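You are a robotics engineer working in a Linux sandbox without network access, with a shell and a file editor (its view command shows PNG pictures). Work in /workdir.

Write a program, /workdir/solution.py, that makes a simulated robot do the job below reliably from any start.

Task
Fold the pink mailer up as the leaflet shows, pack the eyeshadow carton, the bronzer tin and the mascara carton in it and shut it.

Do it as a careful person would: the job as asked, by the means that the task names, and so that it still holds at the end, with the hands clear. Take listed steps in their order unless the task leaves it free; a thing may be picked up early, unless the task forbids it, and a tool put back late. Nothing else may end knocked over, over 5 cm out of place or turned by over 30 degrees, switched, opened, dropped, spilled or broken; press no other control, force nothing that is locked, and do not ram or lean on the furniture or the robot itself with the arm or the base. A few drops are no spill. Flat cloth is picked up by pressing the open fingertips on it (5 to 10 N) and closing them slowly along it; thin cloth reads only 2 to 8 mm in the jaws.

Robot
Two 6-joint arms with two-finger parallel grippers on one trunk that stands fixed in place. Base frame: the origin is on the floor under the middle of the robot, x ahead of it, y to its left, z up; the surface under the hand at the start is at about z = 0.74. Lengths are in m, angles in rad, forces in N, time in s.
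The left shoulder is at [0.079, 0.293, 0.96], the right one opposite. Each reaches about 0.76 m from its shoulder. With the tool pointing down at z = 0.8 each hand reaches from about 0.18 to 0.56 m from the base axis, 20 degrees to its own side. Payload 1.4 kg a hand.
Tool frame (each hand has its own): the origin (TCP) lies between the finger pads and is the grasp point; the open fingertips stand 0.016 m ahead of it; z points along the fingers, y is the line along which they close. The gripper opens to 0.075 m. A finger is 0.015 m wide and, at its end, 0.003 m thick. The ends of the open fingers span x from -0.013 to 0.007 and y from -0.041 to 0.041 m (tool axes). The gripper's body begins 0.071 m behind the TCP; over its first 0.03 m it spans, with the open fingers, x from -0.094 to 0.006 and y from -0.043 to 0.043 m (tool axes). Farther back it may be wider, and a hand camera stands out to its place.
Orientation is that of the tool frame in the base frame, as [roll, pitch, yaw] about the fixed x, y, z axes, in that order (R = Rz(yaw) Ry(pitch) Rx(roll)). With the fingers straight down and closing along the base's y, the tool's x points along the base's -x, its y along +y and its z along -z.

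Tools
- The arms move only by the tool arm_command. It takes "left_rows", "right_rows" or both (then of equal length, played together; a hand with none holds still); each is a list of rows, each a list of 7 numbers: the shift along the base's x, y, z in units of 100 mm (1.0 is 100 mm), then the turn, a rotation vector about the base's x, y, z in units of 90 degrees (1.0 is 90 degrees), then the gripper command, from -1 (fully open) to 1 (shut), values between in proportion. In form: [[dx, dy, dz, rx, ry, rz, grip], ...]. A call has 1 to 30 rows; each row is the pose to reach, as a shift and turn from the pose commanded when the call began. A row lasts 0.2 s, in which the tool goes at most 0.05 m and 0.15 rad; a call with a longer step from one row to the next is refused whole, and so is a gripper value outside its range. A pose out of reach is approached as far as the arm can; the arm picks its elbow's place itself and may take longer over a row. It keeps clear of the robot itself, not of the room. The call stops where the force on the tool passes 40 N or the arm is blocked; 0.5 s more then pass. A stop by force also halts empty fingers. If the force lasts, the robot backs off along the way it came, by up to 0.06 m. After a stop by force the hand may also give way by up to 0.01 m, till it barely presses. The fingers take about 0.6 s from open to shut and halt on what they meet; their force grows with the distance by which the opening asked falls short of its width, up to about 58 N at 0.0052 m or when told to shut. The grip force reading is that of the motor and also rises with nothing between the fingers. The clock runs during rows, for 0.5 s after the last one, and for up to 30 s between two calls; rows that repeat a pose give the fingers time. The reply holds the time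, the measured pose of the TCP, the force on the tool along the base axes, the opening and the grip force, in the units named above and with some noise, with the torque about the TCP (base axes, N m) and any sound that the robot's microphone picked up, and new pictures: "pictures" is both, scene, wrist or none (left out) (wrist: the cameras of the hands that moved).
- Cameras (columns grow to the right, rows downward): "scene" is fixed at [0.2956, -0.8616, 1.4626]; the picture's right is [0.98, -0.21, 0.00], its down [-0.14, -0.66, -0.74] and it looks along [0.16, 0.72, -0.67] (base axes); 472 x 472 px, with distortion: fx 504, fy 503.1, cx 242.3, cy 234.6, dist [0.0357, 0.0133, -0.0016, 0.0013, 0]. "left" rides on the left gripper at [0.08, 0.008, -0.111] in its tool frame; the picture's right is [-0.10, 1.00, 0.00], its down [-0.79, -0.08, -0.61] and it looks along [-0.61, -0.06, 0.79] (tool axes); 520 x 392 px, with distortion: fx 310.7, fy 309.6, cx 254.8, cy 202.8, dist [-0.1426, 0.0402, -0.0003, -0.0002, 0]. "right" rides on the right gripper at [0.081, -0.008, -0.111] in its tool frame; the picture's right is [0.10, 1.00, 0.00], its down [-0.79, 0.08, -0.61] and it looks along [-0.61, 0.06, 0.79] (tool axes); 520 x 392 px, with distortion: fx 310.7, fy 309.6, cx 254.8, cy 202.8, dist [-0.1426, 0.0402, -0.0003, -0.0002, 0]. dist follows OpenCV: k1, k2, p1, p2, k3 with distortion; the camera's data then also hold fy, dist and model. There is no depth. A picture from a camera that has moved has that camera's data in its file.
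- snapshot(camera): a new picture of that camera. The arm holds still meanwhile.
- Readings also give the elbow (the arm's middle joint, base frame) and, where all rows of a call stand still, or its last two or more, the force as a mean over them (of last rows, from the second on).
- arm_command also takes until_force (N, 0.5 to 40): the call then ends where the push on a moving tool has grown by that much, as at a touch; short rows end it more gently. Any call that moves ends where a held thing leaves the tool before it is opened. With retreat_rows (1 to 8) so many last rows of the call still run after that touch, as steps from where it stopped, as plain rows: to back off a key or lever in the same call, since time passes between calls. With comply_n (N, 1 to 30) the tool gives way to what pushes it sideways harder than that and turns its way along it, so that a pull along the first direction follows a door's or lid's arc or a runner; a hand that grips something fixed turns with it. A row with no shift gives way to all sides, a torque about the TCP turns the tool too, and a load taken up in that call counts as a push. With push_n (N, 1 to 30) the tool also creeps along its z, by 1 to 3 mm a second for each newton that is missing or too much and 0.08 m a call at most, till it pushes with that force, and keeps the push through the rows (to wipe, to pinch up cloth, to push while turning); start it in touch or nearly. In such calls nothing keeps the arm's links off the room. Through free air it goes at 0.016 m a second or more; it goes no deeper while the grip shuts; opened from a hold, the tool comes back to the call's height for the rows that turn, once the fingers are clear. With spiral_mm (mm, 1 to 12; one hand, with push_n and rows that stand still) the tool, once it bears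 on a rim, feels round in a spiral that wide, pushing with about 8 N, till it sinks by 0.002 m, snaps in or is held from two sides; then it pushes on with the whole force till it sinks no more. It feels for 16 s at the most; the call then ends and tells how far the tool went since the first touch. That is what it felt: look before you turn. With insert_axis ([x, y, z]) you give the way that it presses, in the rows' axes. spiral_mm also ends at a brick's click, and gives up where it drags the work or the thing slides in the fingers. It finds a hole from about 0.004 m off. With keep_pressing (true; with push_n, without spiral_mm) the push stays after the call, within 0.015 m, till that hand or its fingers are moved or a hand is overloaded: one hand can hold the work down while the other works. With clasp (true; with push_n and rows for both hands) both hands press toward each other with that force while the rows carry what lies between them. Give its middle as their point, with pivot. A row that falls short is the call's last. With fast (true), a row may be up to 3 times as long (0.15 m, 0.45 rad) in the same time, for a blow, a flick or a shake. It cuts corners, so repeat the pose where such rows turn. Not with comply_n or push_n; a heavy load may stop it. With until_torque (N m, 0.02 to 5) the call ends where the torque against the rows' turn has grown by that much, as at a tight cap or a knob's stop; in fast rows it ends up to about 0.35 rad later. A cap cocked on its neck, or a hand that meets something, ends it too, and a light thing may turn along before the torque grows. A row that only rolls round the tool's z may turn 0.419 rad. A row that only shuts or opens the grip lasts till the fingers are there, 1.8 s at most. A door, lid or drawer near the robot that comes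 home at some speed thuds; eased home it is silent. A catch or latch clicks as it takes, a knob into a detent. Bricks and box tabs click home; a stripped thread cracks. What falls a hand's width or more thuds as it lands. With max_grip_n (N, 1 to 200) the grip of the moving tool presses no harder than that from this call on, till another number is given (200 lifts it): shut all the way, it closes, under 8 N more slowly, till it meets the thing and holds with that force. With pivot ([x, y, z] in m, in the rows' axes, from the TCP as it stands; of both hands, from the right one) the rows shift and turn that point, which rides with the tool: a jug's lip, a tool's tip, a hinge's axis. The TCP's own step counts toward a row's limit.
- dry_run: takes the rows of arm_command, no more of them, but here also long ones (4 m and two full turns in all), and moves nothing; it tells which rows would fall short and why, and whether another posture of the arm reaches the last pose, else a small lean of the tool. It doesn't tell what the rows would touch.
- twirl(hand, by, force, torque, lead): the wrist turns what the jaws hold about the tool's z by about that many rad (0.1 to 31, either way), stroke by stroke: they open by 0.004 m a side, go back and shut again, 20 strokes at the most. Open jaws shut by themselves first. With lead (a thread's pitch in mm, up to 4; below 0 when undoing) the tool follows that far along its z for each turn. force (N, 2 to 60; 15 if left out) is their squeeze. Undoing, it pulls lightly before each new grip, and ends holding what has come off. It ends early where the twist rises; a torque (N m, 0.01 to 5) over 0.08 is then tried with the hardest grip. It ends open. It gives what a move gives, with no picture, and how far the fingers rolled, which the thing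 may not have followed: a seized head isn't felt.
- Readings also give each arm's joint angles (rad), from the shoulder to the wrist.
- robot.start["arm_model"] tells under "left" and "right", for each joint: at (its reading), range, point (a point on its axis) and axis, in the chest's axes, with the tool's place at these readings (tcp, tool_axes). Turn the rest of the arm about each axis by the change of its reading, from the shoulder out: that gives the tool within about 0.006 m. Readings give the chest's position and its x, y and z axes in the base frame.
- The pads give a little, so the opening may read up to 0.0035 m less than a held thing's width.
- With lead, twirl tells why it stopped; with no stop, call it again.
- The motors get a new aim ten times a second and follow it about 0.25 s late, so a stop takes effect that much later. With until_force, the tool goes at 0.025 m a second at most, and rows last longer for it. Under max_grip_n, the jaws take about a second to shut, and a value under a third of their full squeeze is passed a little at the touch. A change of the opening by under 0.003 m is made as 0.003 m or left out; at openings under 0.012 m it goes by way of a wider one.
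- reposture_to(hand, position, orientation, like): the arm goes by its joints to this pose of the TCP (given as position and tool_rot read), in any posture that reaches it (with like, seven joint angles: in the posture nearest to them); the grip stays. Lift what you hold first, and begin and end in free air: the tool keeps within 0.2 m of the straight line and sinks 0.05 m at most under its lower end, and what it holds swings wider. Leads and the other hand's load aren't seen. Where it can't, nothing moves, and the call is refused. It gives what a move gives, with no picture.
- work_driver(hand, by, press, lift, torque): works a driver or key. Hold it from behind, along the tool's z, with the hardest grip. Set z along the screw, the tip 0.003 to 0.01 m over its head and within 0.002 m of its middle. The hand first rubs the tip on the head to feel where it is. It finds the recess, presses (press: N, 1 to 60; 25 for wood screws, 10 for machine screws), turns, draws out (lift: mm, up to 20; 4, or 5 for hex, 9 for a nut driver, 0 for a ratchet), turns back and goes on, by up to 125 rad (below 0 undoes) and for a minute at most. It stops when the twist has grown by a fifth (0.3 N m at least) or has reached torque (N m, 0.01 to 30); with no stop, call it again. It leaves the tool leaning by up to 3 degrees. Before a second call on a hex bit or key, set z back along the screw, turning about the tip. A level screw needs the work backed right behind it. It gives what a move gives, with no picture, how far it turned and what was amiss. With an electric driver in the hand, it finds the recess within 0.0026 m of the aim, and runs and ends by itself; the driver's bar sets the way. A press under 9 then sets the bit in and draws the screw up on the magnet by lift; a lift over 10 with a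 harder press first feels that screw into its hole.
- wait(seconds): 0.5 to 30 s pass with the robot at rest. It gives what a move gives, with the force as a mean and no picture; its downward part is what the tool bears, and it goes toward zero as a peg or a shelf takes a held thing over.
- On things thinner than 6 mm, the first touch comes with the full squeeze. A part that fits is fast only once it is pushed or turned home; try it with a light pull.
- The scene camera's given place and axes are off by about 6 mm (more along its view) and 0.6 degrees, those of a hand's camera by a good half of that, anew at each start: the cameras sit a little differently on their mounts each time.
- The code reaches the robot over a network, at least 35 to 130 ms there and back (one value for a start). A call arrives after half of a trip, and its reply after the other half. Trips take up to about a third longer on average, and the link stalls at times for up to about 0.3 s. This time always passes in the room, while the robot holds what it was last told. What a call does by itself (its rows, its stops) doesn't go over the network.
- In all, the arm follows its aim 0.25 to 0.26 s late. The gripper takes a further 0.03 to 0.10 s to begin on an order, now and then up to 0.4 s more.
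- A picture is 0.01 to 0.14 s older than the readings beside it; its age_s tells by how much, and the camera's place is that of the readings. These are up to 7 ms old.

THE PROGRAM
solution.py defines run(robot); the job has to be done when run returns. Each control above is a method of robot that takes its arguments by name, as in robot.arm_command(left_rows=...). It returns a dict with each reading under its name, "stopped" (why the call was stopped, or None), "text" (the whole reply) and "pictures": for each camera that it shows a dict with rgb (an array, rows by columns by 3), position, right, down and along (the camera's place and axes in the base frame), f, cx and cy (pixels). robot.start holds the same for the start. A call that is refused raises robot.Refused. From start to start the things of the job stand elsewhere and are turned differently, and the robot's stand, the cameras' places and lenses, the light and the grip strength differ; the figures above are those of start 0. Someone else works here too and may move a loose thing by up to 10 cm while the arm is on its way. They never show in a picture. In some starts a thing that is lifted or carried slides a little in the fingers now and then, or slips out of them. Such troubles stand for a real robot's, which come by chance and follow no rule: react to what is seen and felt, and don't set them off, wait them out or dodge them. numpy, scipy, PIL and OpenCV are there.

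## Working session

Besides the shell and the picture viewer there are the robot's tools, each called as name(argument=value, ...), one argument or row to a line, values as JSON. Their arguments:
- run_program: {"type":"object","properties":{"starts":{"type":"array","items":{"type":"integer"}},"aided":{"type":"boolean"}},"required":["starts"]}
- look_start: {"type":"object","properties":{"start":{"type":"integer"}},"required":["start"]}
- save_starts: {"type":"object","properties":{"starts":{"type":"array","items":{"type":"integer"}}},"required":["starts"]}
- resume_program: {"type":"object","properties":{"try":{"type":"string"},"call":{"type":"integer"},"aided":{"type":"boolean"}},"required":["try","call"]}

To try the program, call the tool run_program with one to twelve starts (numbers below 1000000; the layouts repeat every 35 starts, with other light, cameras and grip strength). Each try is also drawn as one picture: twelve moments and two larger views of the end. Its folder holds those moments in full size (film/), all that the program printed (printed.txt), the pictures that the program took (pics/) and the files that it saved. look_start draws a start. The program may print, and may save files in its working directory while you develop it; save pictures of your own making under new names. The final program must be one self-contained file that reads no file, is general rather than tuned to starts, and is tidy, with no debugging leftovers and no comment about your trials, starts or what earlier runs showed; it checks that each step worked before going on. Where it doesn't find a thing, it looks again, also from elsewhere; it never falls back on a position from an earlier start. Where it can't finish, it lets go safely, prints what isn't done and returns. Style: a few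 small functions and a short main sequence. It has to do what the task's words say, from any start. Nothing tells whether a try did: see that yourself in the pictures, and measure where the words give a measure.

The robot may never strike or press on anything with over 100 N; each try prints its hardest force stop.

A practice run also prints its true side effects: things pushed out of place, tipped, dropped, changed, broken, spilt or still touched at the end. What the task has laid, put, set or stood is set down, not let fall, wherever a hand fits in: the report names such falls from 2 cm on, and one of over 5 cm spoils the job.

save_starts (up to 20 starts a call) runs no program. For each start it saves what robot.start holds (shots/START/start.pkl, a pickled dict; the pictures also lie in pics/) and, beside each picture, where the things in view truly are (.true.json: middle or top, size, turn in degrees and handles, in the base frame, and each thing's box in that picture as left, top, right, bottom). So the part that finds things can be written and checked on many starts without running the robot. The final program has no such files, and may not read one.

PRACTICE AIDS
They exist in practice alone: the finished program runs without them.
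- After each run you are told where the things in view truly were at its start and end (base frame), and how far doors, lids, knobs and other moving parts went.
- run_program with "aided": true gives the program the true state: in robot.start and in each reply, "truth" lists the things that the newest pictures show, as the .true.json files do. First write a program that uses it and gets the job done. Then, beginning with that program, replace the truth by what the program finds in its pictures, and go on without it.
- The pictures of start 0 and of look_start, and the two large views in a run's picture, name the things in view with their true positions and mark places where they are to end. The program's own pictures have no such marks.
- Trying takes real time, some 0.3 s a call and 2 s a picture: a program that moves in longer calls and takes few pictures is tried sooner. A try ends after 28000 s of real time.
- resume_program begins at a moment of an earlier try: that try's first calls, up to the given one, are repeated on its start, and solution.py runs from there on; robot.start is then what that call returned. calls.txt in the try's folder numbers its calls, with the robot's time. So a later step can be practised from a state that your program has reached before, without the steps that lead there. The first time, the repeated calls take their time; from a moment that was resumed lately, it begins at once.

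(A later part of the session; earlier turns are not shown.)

```bash
cd /workdir && cat src/60_items.py
```

```text
# ------------------------------------------------------------------------------ the cosmetics

def teal(view):
    return (view.of_table(view.red) - view.red) / 0.7


def orange(view):
    return np.minimum(view.red - view.of_table(view.red), view.yellow - view.of_table(view.yellow) + 0.15) / 0.45


def black(view):
    warmth = view.red + view.yellow
    return (np.log(view.of_table(view.light) / view.light) + np.clip(view.of_table(warmth) - warmth, 0, 0.3)) / 1.4


class Item:
    """A thing to pack: its size in m, its colour, and its place in the mailer with the fingers' tilt toward the back wall."""

    def __init__(self, name, size, colour, contrast, berth, tilt):
        self.name, self.size, self.berth, self.tilt = name, np.array(size), berth, tilt
        self.colour, self.contrast = colour, contrast  # how much, at least, it stands out from the card
        self.round = size[0] == size[1]
        rim = np.array([(cos(angle), sin(angle), 0) for angle in range(0, 360, 15)])
        rim /= 1 if self.round else np.abs(rim).max(1)[:, None]
        self.shape = np.vstack([rim / 2, rim / 2 + UP]) * size
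        self.pose = None  # x, y and the turn of its long side
        self.arm = None  # the arm that has set out to pack it
        self.packed = False

    def outline(self, pose, scale=1):
        return self.shape * (scale, scale, 1) @ yawed(pose[2]).T + (*pose[:2], TABLE)


def cosmetics():
    return [Item('mascara carton', (0.125, 0.02, 0.019), black, 0.3, (0, 37), 21),
            Item('eyeshadow carton', (0.078, 0.052, 0.016), teal, 0.9, (32, -9), -2),
            Item('bronzer tin', (0.054, 0.054, 0.016), orange, 0.7, (-46, -9), -2)]


def patches(view, item):
    """The outlines of the compact patches of the item's colour."""
    likeness = item.colour(view)
    for level in (0.3, 0.42, 0.55, 0.7, 0.85):
        mask = cv2.morphologyEx((likeness > level).astype(np.uint8), cv2.MORPH_CLOSE, np.ones((3, 3), np.uint8))
        for contour in cv2.findContours(mask, cv2.RETR_EXTERNAL, cv2.CHAIN_APPROX_SIMPLE)[0]:
            area = cv2.contourArea(contour)
            if area > max(150, 0.75 * cv2.contourArea(cv2.convexHull(contour))) and view.shows(contour[:, 0]).all():
                yield contour[:, 0]


def sight(view, item):
    """The pose at which the item's silhouette matches a patch in the view, or None."""
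    ways = np.array([(cos(angle), sin(angle)) for angle in range(0, 360, 15)]).T
    best = (0.0022, None)
    for patch in patches(view, item):
        flat = view.on_plane(patch, TABLE + item.size[2] / 2)
        middle, sides, angle = cv2.minAreaRect(flat[:, :2].astype(np.float32))
        if not 0.8 < max(sides) / item.size[0] < 1.7:
            continue
        scale, extent = np.linalg.norm(flat[0] - view.C) / view.f[0], (patch @ ways).max(0) + 0.5

        def misfit(x):
            return np.r_[(view.project(item.outline(x[:3])) @ ways).max(0) + x[3] - extent, 2.5 * x[3]]

        for yaw in (angle, angle + 90):
            found = least_squares(misfit, (*middle, yaw, 0), x_scale=(0.001, 0.001, 1, 1), max_nfev=15)
            best = min(best, (scale * np.sqrt(np.mean(found.fun ** 2)), found.x[:3]), key=lambda each: each[0])
    log_sight(view, item, best)
    return best[1]


# from where an open hand looks for things, as written for the right arm
SEARCH = [((0.32, -0.26, 0.99), 0, 10, 105), ((0.31, -0.44, 0.96), 0, 0, 180), ((0.25, -0.39, 0.96), 0, 0, 180),
          ((0.27, -0.43, 0.97), 270, 10, 225), ((0.36, -0.44, 0.97), 0, 0, 210), ((0.27, -0.14, 0.99), 0, 0, 200),
          ((0.48, -0.22, 0.95), 0, 5, 190)]


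def note_cloth(rig, view):
    red = from_above(view, view.red - view.yellow > 0.75, TABLE + 0.005) > 0.9
    red = cv2.morphologyEx(red.astype(np.uint8), cv2.MORPH_OPEN, np.ones((3, 3), np.uint8)) > 0
    rig.cloth = cKDTree(np.unique(np.vstack([rig.cloth.data, GRID[red & (GRID[..., 0] > 0.25)]]), axis=0))


def find_items(rig, mailer, items):
    """Looks over both sides of the table till the items are found."""
    for item in items:
        item.pose = None
    for pose in SEARCH:
        for arm in rig.arms:
            if any(item.pose is None for item in items):
                park(rig, mailer, rig.other(arm))
                travel(rig, arm, mailer, mirrored(arm, *pose), rest=1)
                view = rig.view(arm)
                note_cloth(rig, view)
                for item in items:
                    item.pose = sight(view, item) if item.pose is None else item.pose
    for item in items:
        if item.pose is None:
            raise Trouble(f'the {item.name} is not found')


LEAN = 18  # of a hand that reaches into the mailer


def holding(pose, lean, opening=SHUT, short=0.002):
    """The goal of fingertips that hold an item on the table, with the camera toward the item's turn."""
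    ahead = np.array([cos(pose[2]), sin(pose[2]), 0])
    return Goal((*pose[:2], TABLE + 0.004) - short * ahead, leaned(facing(-UP, ahead), lean), opening)


def easy_lean(pose):
    """How far a hand leans at an item: less where its camera would meet the robot, more where it has to stretch."""
    stretch = np.hypot(pose[0] - 0.079, abs(pose[1]) - 0.293)
    return np.interp(pose[0], (0.28, 0.305), (-12, LEAN)) + np.interp(stretch, (0.475, 0.5, 0.57), (0, 8, 22))


def overhead(pose):
    """The goal from which a hand's camera sees an item whole."""
    lean = np.interp(pose[0], (0.4, 0.5, 0.65), (0, 18, 30))
    return raised(holding(pose, lean, OPEN, -0.035 - 0.0024 * lean), 0.14)


def easy_turn(arm, pose):
    """The turn that a hand takes most easily at this place."""
    x, y = arm.points[0, :2] - pose[:2]
    return np.degrees(np.arctan2(y, x)) + 15 * arm.side


def awkward(rig, arm, pose, lean, others):
    """A cost for a hand that holds an item so: for its turn, and for how near it comes to the fixtures or the other items."""
    at, radii = hand_balls(*holding(pose, lean, OPEN)[:3])
    room = np.minimum(off_fixtures(rig, at), others.query(at)[0] + 0.012) - radii
    twist = abs(wrapped(pose[2] - easy_turn(arm, pose)))
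    return 30 * max(0.02 - room.min(), 0) + twist / 2000 + 2 * (twist > 98)


def all_but(item, items):
    """The other items that lie on the table, as points."""
    return cKDTree(np.vstack([(9, 9, 9)] + [each.outline(each.pose, scale) for each in items for scale in (0.3, 0.65, 1)
                                            if each is not item and not each.packed]))


def arm_for(rig, item):
    return rig.left if item.pose[1] > 0 else rig.right


def check_held(arm, item):
    if abs(arm.width - item.size[1]) > 0.006:
        raise Trouble(f'the {item.name} is not in the fingers')


def pick(rig, mailer, item, lean, others):
    """Looks at the item closely, feels for the table beside it and lifts it a little. Returns the arm and its grasp."""
    arm = arm_for(rig, item)
    park(rig, mailer, rig.other(arm))
    for _ in range(3):
        travel(rig, arm, mailer, overhead((*item.pose[:2], easy_turn(arm, item.pose))), rest=1)
        before, item.pose = item.pose, sight(rig.view(arm), item)
        if item.pose is None:
            raise Trouble(f'the {item.name} is no longer there')
        if np.linalg.norm(item.pose[:2] - before[:2]) < 0.02:
            break
    easy = easy_turn(arm, item.pose)
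    yaws = easy + np.arange(-60, 61, 20) if item.round else easy + wrapped(item.pose[2] + np.array([0, 180]) - easy)
    pose = min(((*item.pose[:2], yaw) for yaw in yaws), key=lambda pose: awkward(rig, arm, pose, lean, others))
    grasp = holding(pose, lean, min(OPEN, item.size[1] + 0.04))
    travel(rig, arm, mailer, raised(grasp, 0.05))
    rig.move({arm: [grasp, raised(grasp, -0.004)._replace(push=-4 * UP)]}, step=0.012, rest=1)
    height = arm.pose()[0][2] - TABLE
    if height > 0.011:
        raise Trouble(f'a finger has landed on the {item.name}')
    rig.move({arm: [raised(grasp, height)]})
    grasp = raised(grasp, height)._replace(opening=SHUT)
    rig.move({arm: [grasp]}, rest=10, max_grip_n=9)
    rig.move({arm: [raised(grasp, 0.025)]}, rest=1)
    tr(rig, f'picked {item.name} w{arm.width * 1000:.1f} h{height * 1000:.1f}')
    check_held(arm, item)
    arm.load = item.size[0] / 2
    return arm, grasp


def set_down(rig, arm, item, goal):
    """Lowers the held item till it rests, a little aside where it lands on something, and takes the hand straight up."""
    height = 0.01
    for x, y in ((0, 0), (-4, 0), (-8, 0), (-4, 9), (-4, -9), (0, 0)):
        spot = goal._replace(p=goal.p + np.array([x, y, 0]) / 1000)
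        rig.move({arm: [raised(spot, height + 0.01)]})
        rig.move({arm: [raised(spot, -0.002), raised(spot, -0.002)._replace(push=-2.5 * UP)]}, step=0.006, rest=1)
        height = arm.pose()[0][2] - goal.p[2]
        tr(rig, f'set {item.name} w{arm.width * 1000:.1f} e{((arm.pose()[0] - spot.p) * 1000).round()}')
        check_held(arm, item)
        if height < 0.011:
            break
    loose = raised(spot, height)._replace(opening=arm.width + 0.007)
    rig.move({arm: [loose._replace(opening=SHUT), loose]}, rest=3)
    arm.load = 0
    rig.move({arm: [raised(loose, 0.025), raised(loose, 0.1)]}, step=0.012)


def gap_to(points, item, pose):
    return points.query(item.outline(pose)[:, :points.m])[0].min()


def free_spot(rig, item, needed, others):
    """The nearest pose for an item on a bit of table that is neither needed nor taken."""
    arm = arm_for(rig, item)

    def cost(pose):
        lacks = np.array([0.032, 0.022, 0.02]) - [gap_to(points, item, pose) for points in (needed, others, rig.cloth)]
        return (np.linalg.norm(pose[:2] - item.pose[:2]) + np.maximum(lacks, 0) @ (40, 200, 200) + abs(easy_lean(pose) - LEAN)
                + sum(awkward(rig, arm, pose, lean, others) for lean in {easy_lean(item.pose), LEAN}))

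    return min(((x, -arm.side * y, arm.side * yaw) for x in np.arange(0.315, 0.56, 0.015) for y in np.arange(0.3, 0.56, 0.015)
                for yaw in (150, 180, 215, 250)), key=cost)


def shift_item(rig, mailer, item, needed, others):
    lean = easy_lean(item.pose)
    spot = free_spot(rig, item, needed, others)
    arm, _ = pick(rig, mailer, item, lean, others)
    set_down(rig, arm, item, holding(spot, lean))


def make_room(rig, mailer, items, poses):
    """Moves aside the items that are in the way of the mailer in these poses or of the hands, or hard to reach."""
    x, y = np.moveaxis(GRID, -1, 0)
    lanes = GRID[(np.abs(x - 0.42) < 0.07) & (np.abs(y) < 0.315)]
    needed = cKDTree(np.vstack([lanes] + [each.surface()[::3, :2] for each in poses]))
    for _ in range(8):
        find_items(rig, mailer, items)
        item = next((item for item in items if gap_to(needed, item, item.pose) < 0.016 or abs(easy_lean(item.pose) - LEAN) > 8), None)
        tr(rig, 'items ' + ' '.join(str((i.pose * (1000, 1000, 1)).round()) for i in items))
        if not item:
            return
        try:
            shift_item(rig, mailer, item, needed, all_but(item, items))
        except Trouble as trouble:
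            tr(rig, f'TROUBLE {trouble}')
            withdraw(rig)
    raise Trouble(f'the {item.name} stays in the way')


def clear_table(rig, mailer, items, foot):
    make_room(rig, mailer, items, drag_way(mailer, flat_spot(foot), foot) + [mailer.laid(*HOME), mailer.laid(*WIDE)])
    look(rig, mailer)


def rim_contrast(view, mailer, item, spots, yaw):
    """For each spot on the mailer's floor, how much more of the item's colour lies inside its outline than outside."""
    top = mailer.world(spots)[:, None] + np.split(item.outline((0, 0, yaw)), 2)[1] - TABLE * UP
    outward = np.split(item.shape / item.size, 2)[0] @ yawed(yaw).T
    likeness = item.colour(view) - 2 * view.pink
    inner, outer = (sample(likeness, view.project((top + margin * outward).reshape(-1, 3)).reshape(len(spots), -1, 2))
                    for margin in (-0.006, 0.008))
    return np.percentile(inner - outer, 35, axis=1)


def look_inside(rig, mailer, item):
    """Looks into the mailer from above, and notes whether and where the item lies in it."""
    arm = item.arm
    over = overhead((*mailer.world((item.berth[0], -16, 0))[:2], mailer.yaw + 90 - 90 * arm.side))
    travel(rig, arm, mailer, over._replace(opening=arm.opening))
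    rig.move({arm: [over]}, rest=2)
    view = rig.view(arm)
    spots = np.array([(u, v, CARD) for u in range(-66, 67, 3) for v in range(-45, 46, 3)])
    contrast = np.max([rim_contrast(view, mailer, item, spots, mailer.yaw + yaw) for yaw in range(0, 180, 10)], axis=0)
    item.packed = contrast.max() > item.contrast
    if item.packed:
        item.berth = spots[contrast > 0.85 * contrast.max(), :2].mean(0)
    log_sight(view, item, (0, None))
    tr(rig, f'inside {item.name} {contrast.max():.2f} {np.round(item.berth)}')


def put_in(rig, mailer, item, others):
    """Takes the item in from the front, so that the wrist stays off the lid's edge. Where it can't, it puts it back."""
    def goal(height=0, tilt=item.tilt):
        level = holding((*mailer.world((*item.berth, 0))[:2], mailer.yaw + 90 - 90 * arm.side), LEAN)
        level = raised(level, CARD / 1000 + item.size[1] / 2 * abs(sin(tilt)) + height)
        return level._replace(R=turn(mailer.R[:, 0] * np.radians(tilt)) @ level.R)

    arm, grasp = pick(rig, mailer, item, LEAN, others)
    slanted = max(item.tilt, 12)
    try:
        rig.move({arm: [raised(grasp, 0.065)]})
        travel(rig, arm, mailer, aside(mailer, goal(0.125, slanted), (0, -25 - item.berth[1], 0)))
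        check_held(arm, item)
        rig.move({arm: [goal(0.085, slanted), goal(0.035, slanted)]})
    except Trouble:
        check_held(arm, item)
        travel(rig, arm, mailer, raised(grasp, 0.04))
        set_down(rig, arm, item, grasp)
        raise
    set_down(rig, arm, item, goal())


def pack(rig, mailer, item, items):
    def step():
        if item.arm:  # it may have slipped into the mailer
            look_inside(rig, mailer, item)
        if not item.packed:
            make_room(rig, mailer, [each for each in items if not each.packed], [mailer])
            item.arm = arm_for(rig, item)
            put_in(rig, mailer, item, all_but(item, items))
            look_inside(rig, mailer, item)

    if item.round:  # midway between the left wall and the carton that went in before
        carton = items[items.index(item) - 1]
        item.berth = (np.clip((carton.berth[0] - 500 * carton.size[0] - 82) / 2, -52, -35), item.berth[1])
    persist(rig, mailer, step, lambda: item.packed, spot=HOME)
```

View /workdir/runs/078_start59/film.png

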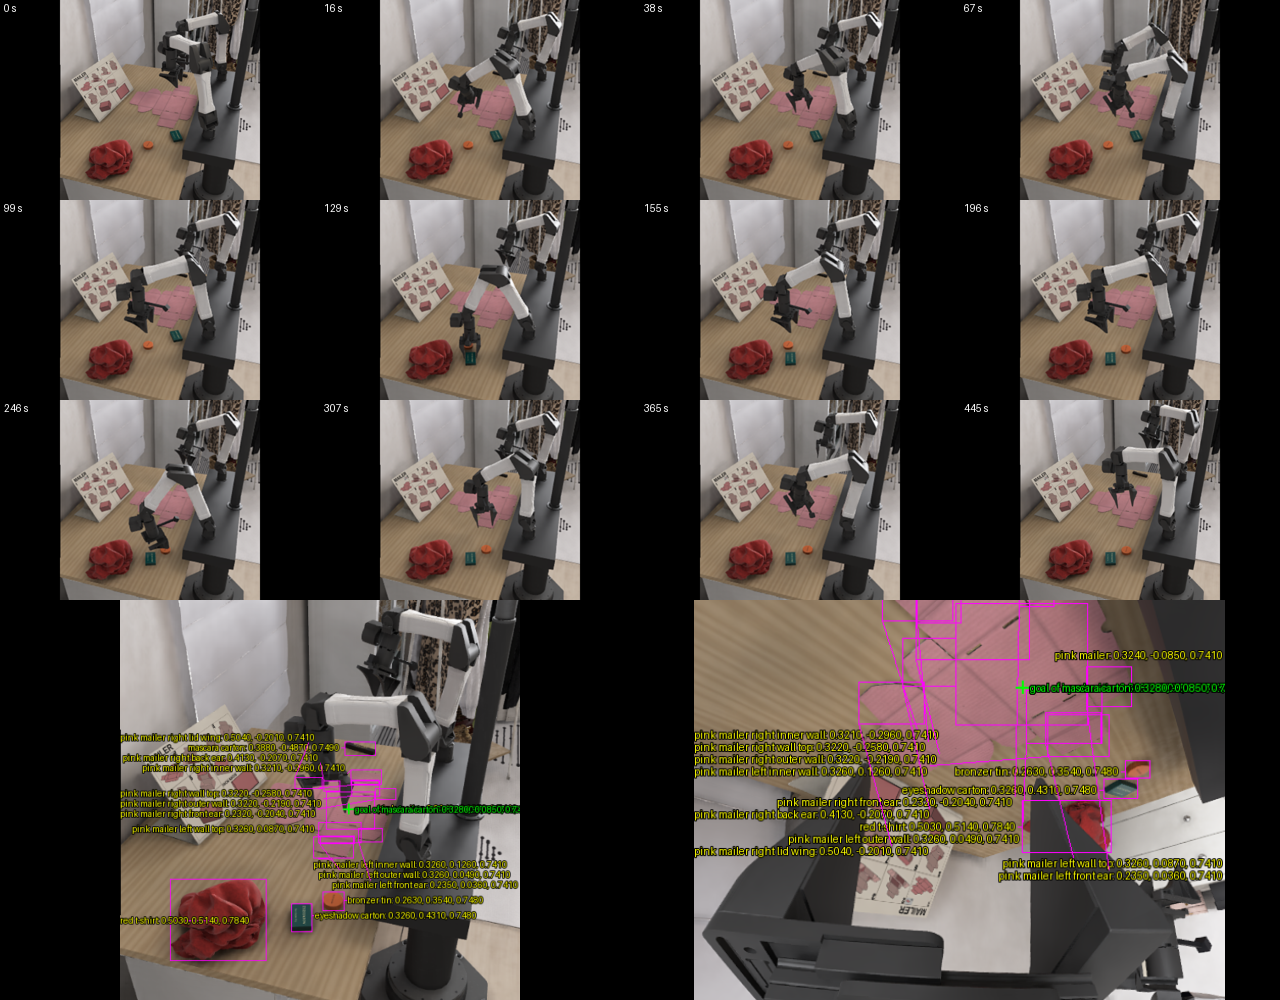

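```bash
cd /workdir && sed -n 120,400p runs/078_start59/calls.txt | awk '{printf "%s:%s:%s ", $1,$2,substr($4,1,1)} END {print ""}'; ls runs/078_start59/pics | grep png | tr '\n' ' '; echo; cat mk.sh; cat src/90_main.py
```

```text
120:212.2:a 121:213.4:a 122:214.3:a 123:215.6:a 124:216.7:a 125:217.9:a 126:219.9:a 127:224.3:a 128:224.4:s 129:228.9:a 130:233.3:a 131:233.4:s 132:237.8:a 133:240.4:a 134:240.5:s 135:243.4:a 136:243.4:s 137:246.1:a 138:248.2:a 139:249.2:a 140:252.0:a 141:253.2:a 142:254.2:a 143:255.4:a 144:256.5:a 145:257.7:a 146:258.7:a 147:259.9:a 148:261.1:a 149:262.2:a 150:264.2:a 151:266.3:a 152:266.3:s 153:270.9:a 154:275.3:a 155:275.4:s 156:279.9:a 157:282.5:a 158:282.5:s 159:285.4:a 160:285.4:s 161:288.2:a 162:290.4:a 163:291.4:a 164:294.2:a 165:295.3:a 166:296.3:a 167:297.5:a 168:298.7:a 169:299.9:a 170:300.9:a 171:302.0:a 172:303.2:a 173:304.6:a 174:306.6:a 175:311.6:a 176:311.7:s 177:316.2:a 178:320.6:a 179:320.7:s 180:325.1:a 181:327.7:a 182:327.8:s 183:330.7:a 184:330.7:s 185:333.1:a 186:335.2:a 187:336.2:a 188:339.0:a 189:340.2:a 190:341.2:a 191:342.4:a 192:343.5:a 193:344.7:a 194:345.7:a 195:346.9:a 196:348.1:a 197:349.2:a 198:351.2:a 199:355.6:a 200:355.7:s 201:360.2:a 202:364.6:a 203:364.7:s 204:369.1:a 205:371.7:a 206:371.8:s 207:375.2:a 208:375.3:s 209:378.0:a 210:380.2:a 211:381.2:a 212:384.0:a 213:385.1:a 214:386.1:a 215:387.4:a 216:388.6:a 217:389.8:a 218:390.8:a 219:391.9:a 220:393.1:a 221:394.3:a 222:396.3:a 223:401.3:a 224:401.4:s 225:405.9:a 226:410.3:a 227:410.4:s 228:414.9:a 229:417.5:a 230:417.5:s 231:420.6:a 232:420.7:s 233:423.4:a 234:425.6:a 235:426.6:a 236:429.4:a 237:430.6:a 238:431.6:a 239:432.8:a 240:433.9:a 241:435.1:a 242:436.1:a 243:437.3:a 244:438.4:a 245:439.8:a 246:440.8:a 247:442.0:a 248:443.2:a 249:444.4:a 250:445.3:a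 
000_left.png 000_right.png 000_scene.png 004_scene.png 005_left.png 006_right.png 008_left.png 011_left.png 013_left.png 016_left.png 018_left.png 021_left.png 023_left.png 026_left.png 028_left.png 030_left.png 033_left.png 035_left.png 037_right.png 040_right.png 042_right.png 045_right.png 047_right.png 050_right.png 052_right.png 055_right.png 057_right.png 059_right.png 062_right.png 064_right.png 067_left.png 071_right.png 075_left.png 079_right.png 082_left.png 085_left.png 099_left.png 103_right.png 106_left.png 109_left.png 127_left.png 131_right.png 135_left.png 137_left.png 155_left.png 159_right.png 162_left.png 164_left.png 182_left.png 186_right.png 189_left.png 191_left.png 209_left.png 212_right.png 216_left.png 218_left.png 235_left.png 239_right.png 242_left.png 244_left.png 261_left.png 265_right.png 268_left.png 270_left.png 
#!/bin/bash
cd /workdir; cat src/[1-9]*.py dev.py ${1:-exp.py} > solution.py; python3 -c "import solution"


# ------------------------------------------------------------------------------ the job

def steps(rig, mailer, items, foot):
    return [('making room for the blank', lambda: clear_table(rig, mailer, items, foot)),
            ('the front wall', lambda: raise_front(rig, mailer, foot)),
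            ('the back wall', lambda: raise_back(rig, mailer, foot)),
            ('the ears', lambda: turn_ears_in(rig, mailer)),
            ('the outer side walls', lambda: raise_sides(rig, mailer)),
            ('the inner side walls', lambda: lock_sides(rig, mailer)),
            *((f'packing the {item.name}', lambda item=item: pack(rig, mailer, item, items)) for item in items),
            ("the lid's wings and flap", lambda: fold_lid_edges(rig, mailer)),
            ('shutting the lid', lambda: shut(rig, mailer))]


def run(robot):
    rig, todo = Rig(robot), [('the whole job', None)]
    try:
        mailer, foot = calibrate(rig)
        todo = steps(rig, mailer, cosmetics(), foot)
        while todo:
            todo[0][1]()
            todo.pop(0)
        print('The mailer is folded, packed and shut.')
    except Trouble as trouble:
        withdraw(rig)
        print(f'Stopped, as {trouble}. Not done: ' + ', '.join(name for name, _ in todo) + '.')
```

```bash
cd /workdir && cat exp2.py && cat dev.py | head -150
```

```text
def run(robot): go(robot, last=0)


# ---- development harness (not part of the final program)
import pickle, os, time
np.set_printoptions(suppress=True, linewidth=200)
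class Counter:
    def __init__(s, robot, n=0):
        s.r, s.n, s.start, s.Refused, s.truth = robot, n, robot.start, robot.Refused, {}
        s.note(robot.start)
    def note(s, r):
        for t in (r.get('truth') or []) if isinstance(r, dict) else []:
            s.truth[t['name'].replace('pink mailer ', '')] = dict(t, n=s.n)
    def __getattr__(s, name):
        f = getattr(s.r, name)
        def call(**kw):
            s.n += 1
            r = f(**kw); s.note(r)
            return r
        return call
def pack_state(o):
    if isinstance(o, Arm): return ('Arm', o.name)
    return o
DEV = dict(frame=None)
def save(rig, mailer, tag, **extra):
    state = dict(n=rig.robot.n, arms={a.name: dict(vars(a)) for a in rig.arms}, mailer=dict(vars(mailer)), extra=extra, truth=rig.robot.truth, reply=dict(rig.reply, pictures={}), dev=DEV, cloth=rig.cloth.data)
    pickle.dump(state, open(f'{tag}.ckpt', 'wb')); print(f'[{tag} call {rig.robot.n} t={rig.reply["time"]:.0f}]')
def restore(state, robot=None):
    rig = Rig.__new__(Rig); rig.robot = robot
    for n in ('left', 'right'):
        a = Arm.__new__(Arm); vars(a).update(state['arms'][n]); setattr(rig, n, a)
        a.load=getattr(a,'load',0)
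    rig.arms = (rig.left, rig.right); rig.reply = state['reply']; rig.clicks = 0; rig.cloth = cKDTree(state.get('cloth', [(9., 9.)])); DEV.update(state.get('dev', {}))
    m = Mailer(0, 0, 0); vars(m).update(state['mailer'])
    return rig, m
def load(robot, path):
    state = pickle.load(open('/workdir/runs/' + path + '.ckpt', 'rb'))
    c = Counter(robot, state['n']); c.truth = {**state['truth'], **c.truth}
    rig, m = restore(state, c); rig.extra = state['extra']
    d = np.abs(np.array(robot.start['right_position']) - state['reply']['right_position']).max() if 'right_position' in robot.start else -1
    if d > 5e-4: print('RESUME MISMATCH', d)
    return rig, m
def short(n): return ''.join(w[0].upper() for w in n.split()) if ' ' in n else n
SHOWN = {}
LOGF = open('log.txt', 'w') if __name__ != 'solution' and 'Fake' not in globals() and not os.getcwd().startswith('/workdir/tmp') and os.getcwd() != '/workdir' else open(os.devnull, 'w')
def say(*a):
    print(*a, file=LOGF, flush=True)
def changes(rig):
    T = rig.robot.truth; m = T.get('pink mailer'); out = []
    now = {'': (m['centre'][0] * 1000, m['centre'][1] * 1000, m['centre'][2] * 1000 - 741, m['yaw'], m['tilt'])} if m else {}
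    now.update({short(n): (t['now'],) for n, t in sorted(T.items()) if 'now' in t})
    now.update({n[:4]: (*np.multiply(t['centre'], 1000) - (0, 0, 740), t['yaw'], t['tilt']) for n, t in T.items() if 'carton' in n or 'tin' in n})
        if np.abs(np.subtract(v, SHOWN.get(k, 0))).max() > 1.6: SHOWN[k] = v; out.append((k + '=' if k else '@') + ','.join(f'{x:.0f}' for x in v))
    return ' '.join(out)
def tr(rig, tag=''):
    say(f'{rig.robot.n}', tag, changes(rig))
    if tag.startswith('TROUBLE'): print(rig.robot.n, tag[:110])
def where(arm, m):
    p, a = m.local(arm.pose()[0]), m.local(arm.pose(arm.aim)[0])
    return f"{arm.name[0]}{p.round(0)} e{(p - a).round(0)}"
def slim(v): return dict(rgb=cv2.imencode('.png', v.rgb)[1], C=v.C.copy(), R=v.R.copy(), f=v.f, middle=v.middle, dist=v.dist, pivot=v.pivot.copy(), joints=getattr(v, 'joints', None))
def log_look(rig, m, views, creases):
    pickle.dump(dict(views=[slim(v) for v in views], mailer=copy.deepcopy(vars(m)), creases=list(creases), truth=copy.deepcopy(rig.robot.truth), n=rig.robot.n, frame=DEV['frame']), open(f'look{rig.robot.n:04d}.pkl', 'wb'))
def log_sight(view, item, best):
    DEV['k'] = DEV.get('k', 0) + 1
    pickle.dump(dict(views=[slim(view)], item=item.name, best=best), open(f'sight{DEV["k"]:03d}.pkl', 'wb'))
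def log_survey(rig, m, sightings):
    t = rig.robot.truth.get('pink mailer')
    if t: DEV['frame'] = (np.array(t['centre'][:2]) - m.centre[:2], t['yaw'] - m.yaw); say('frame', DEV['frame'])
    pickle.dump(dict(views=[slim(s['view']) for s in sightings], mailer=vars(m)), open('survey.pkl', 'wb'))
def errors_of(m, T, n, frame):
    t = T.get('pink mailer'); out = []
    if t and frame: out = ['err %.0f,%.0f,%.1f' % (*(m.centre[:2] + frame[0] - t['centre'][:2]) * 1000, wrapped(m.yaw - t['yaw']))]
    if t and abs(m.fold['floor'] - t['tilt']) > 3: out.append(f"tip:{m.fold['floor']:.0f}/{t['tilt']:.0f}")
    for name in NAMES[1:]:
        t = T.get(tname(name))
        if t and n - t['n'] < 3 and abs(m.fold[name] - t['now']) > 3.5: out.append(f"{short(tname(name))}:{m.fold[name]:.0f}/{t['now']:.0f}")
    return ' '.join(out)
def report(rig, m):
    tr(rig, '== %.0f,%.0f,%.0f ' % (*m.centre[:2] * 1000, m.yaw) + (errors_of(m, rig.robot.truth, rig.robot.n, DEV['frame']) if DEV['frame'] else ' '.join(f'{short(k)}={m.fold[k]:.0f}' for k in sorted(m.loose))) + ' |')
def go(robot, resume=None, last=99):
    "the job from a checkpoint on, with a checkpoint after each step"
    if not resume and robot.start['time'] > 0:
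        import glob
        for f in sorted(glob.glob('/workdir/runs/0[6-9]*/s*.ckpt') + glob.glob('/workdir/runs/[1-9]*/s*.ckpt'), reverse=True):
            r = pickle.load(open(f, 'rb'))['reply']
            if abs(r['time'] - robot.start['time']) < 3 and np.abs(np.subtract(r['right_position'] + r['left_position'], robot.start['right_position'] + robot.start['left_position'])).max() < 2e-3: resume = f[14:-5]; break
        print('from', resume, robot.start['time'])
        assert resume
    if resume:
        rig, m = load(robot, resume); k, foot = rig.extra['k'], rig.extra['foot']
    else:
        rig = Rig(Counter(robot)); m, foot = calibrate(rig); k = 0; say('foot', foot); save(rig, m, 's0', k=0, foot=foot)
    items = cosmetics()
    for j, it in enumerate(items): it.packed = k > 6 + j
    for i, (name, step) in enumerate(steps(rig, m, items, foot)):
        if k <= i <= last:
            say('#', name)
            try: step()
            except Trouble as t: print('FAILED', name, t); say('FAILED', t); withdraw(rig); return
            save(rig, m, f's{i + 1}', k=i + 1, foot=foot)
    print('DONE')
class Fake:
    "an ideal robot, for checking code and reach offline"
    class Refused(Exception): pass
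    def __init__(s, rig):
        s.rig, s.n, s.truth, s.t = rig, 0, __import__('collections').defaultdict(lambda: dict(now=0)), 0; s.cmd = {a.name: a.commanded for a in rig.arms}; s.w = {a.name: a.width for a in rig.arms}; s.trace = []
    def arm_command(s, **kw):
        s.n += 1; r = dict(s.rig.reply, stopped=None, text=''); n = 0
        for a in s.rig.arms:
            rows = kw.get(a.name + '_rows')
            if rows:
                n = len(rows); X = np.vstack([np.zeros(7), rows]); st = np.linalg.norm(np.diff(X[:, :3], axis=0), axis=1).max() / 10
                an = max(np.linalg.norm(turn_of(turn(b[3:6] * np.pi / 2) @ turn(c[3:6] * np.pi / 2).T)) for b, c in zip(X, X[1:]))
                if st > .05 or an > .15: print('STEP', st, an)
                p, R = a.chain(a.aim)[:2]; r[a.name + '_position'] = p; r[a.name + '_tool_rot'] = Rotation.from_matrix(R).as_euler('xyz')
                r[a.name + '_joint angles'] = np.insert(a.aim, 2, 0); r[a.name + '_width'] = a.opening or getattr(s,'grip',0) or .0025
        s.t += n * .2 + .5; r['time'] = s.t
        return r
    def wait(s, seconds): return s.rig.reply
    def reposture_to(s, **k): return s.rig.reply
    def snapshot(s, camera): return pickle.load(open('/workdir/shots/0/start.pkl', 'rb'))
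_way = Arm.way_to
def way_checked(self, goal, count):
    out = _way(self, goal, count); p, R = self.pose(self.aim); e = np.linalg.norm(p - goal.p); an = np.degrees(np.linalg.norm(turn_of(R @ goal.R.T)))
    if e > .004 or an > 1.5: (print if isinstance(DEV.get('fake'), int) else say)(f'IK {self.name} {e * 1000:.0f}mm {an:.0f}deg', goal.p.round(3), self.aim.round(2))
    return out
Arm.way_to = way_checked
_play = Rig.play
def play_logged(self, rows, **o):
    fault = _play(self, rows, **o)
    if fault: say(self.robot.n, 'FAULT', fault[:230], [a.sent.round(2).tolist() for a in rows])
    return fault
Rig.play = play_logged
OFFSET = np.array([-0.0125, -0.0005, 0])
def tname(n): return {'front': 'front wall', 'back': 'back wall', 'flap': 'tuck flap'}.get(n, n.replace(' wing', ' lid wing'))
def force(a):
    p,R,P,A=a.chain(a.q); J=np.cross(A,p+R@TIP-P); W=1/(a.FRICTION*a.STIFFNESS)
    return np.linalg.lstsq(J*W[:,None],(a.sent-a.q)/a.FRICTION,rcond=None)[0]
def heard(rig): return str([t for t in rig.reply['text'].split('\n') if not re.match('(time|left|right|chest)', t)] + [k for k in rig.reply if not re.match('(time|left|right|chest|text|stopped|pictures|truth)', k)])
def tab(rig, arm):
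    T=rig.robot.truth; a,b,c=[T.get(arm.name+' '+k,dict(now=0))['now'] for k in ('outer wall','wall top','inner wall')]
    return f"w{arm.width*1000:.1f} a{a:.1f} b{b:.1f} u{98.3+71.1*cos(a)+6.7*cos(a+b)+72*cos(a+b+c):.1f} z{71.1*sin(a)+6.7*sin(a+b)+72*sin(a+b+c):.1f} c{rig.clicks}"
```

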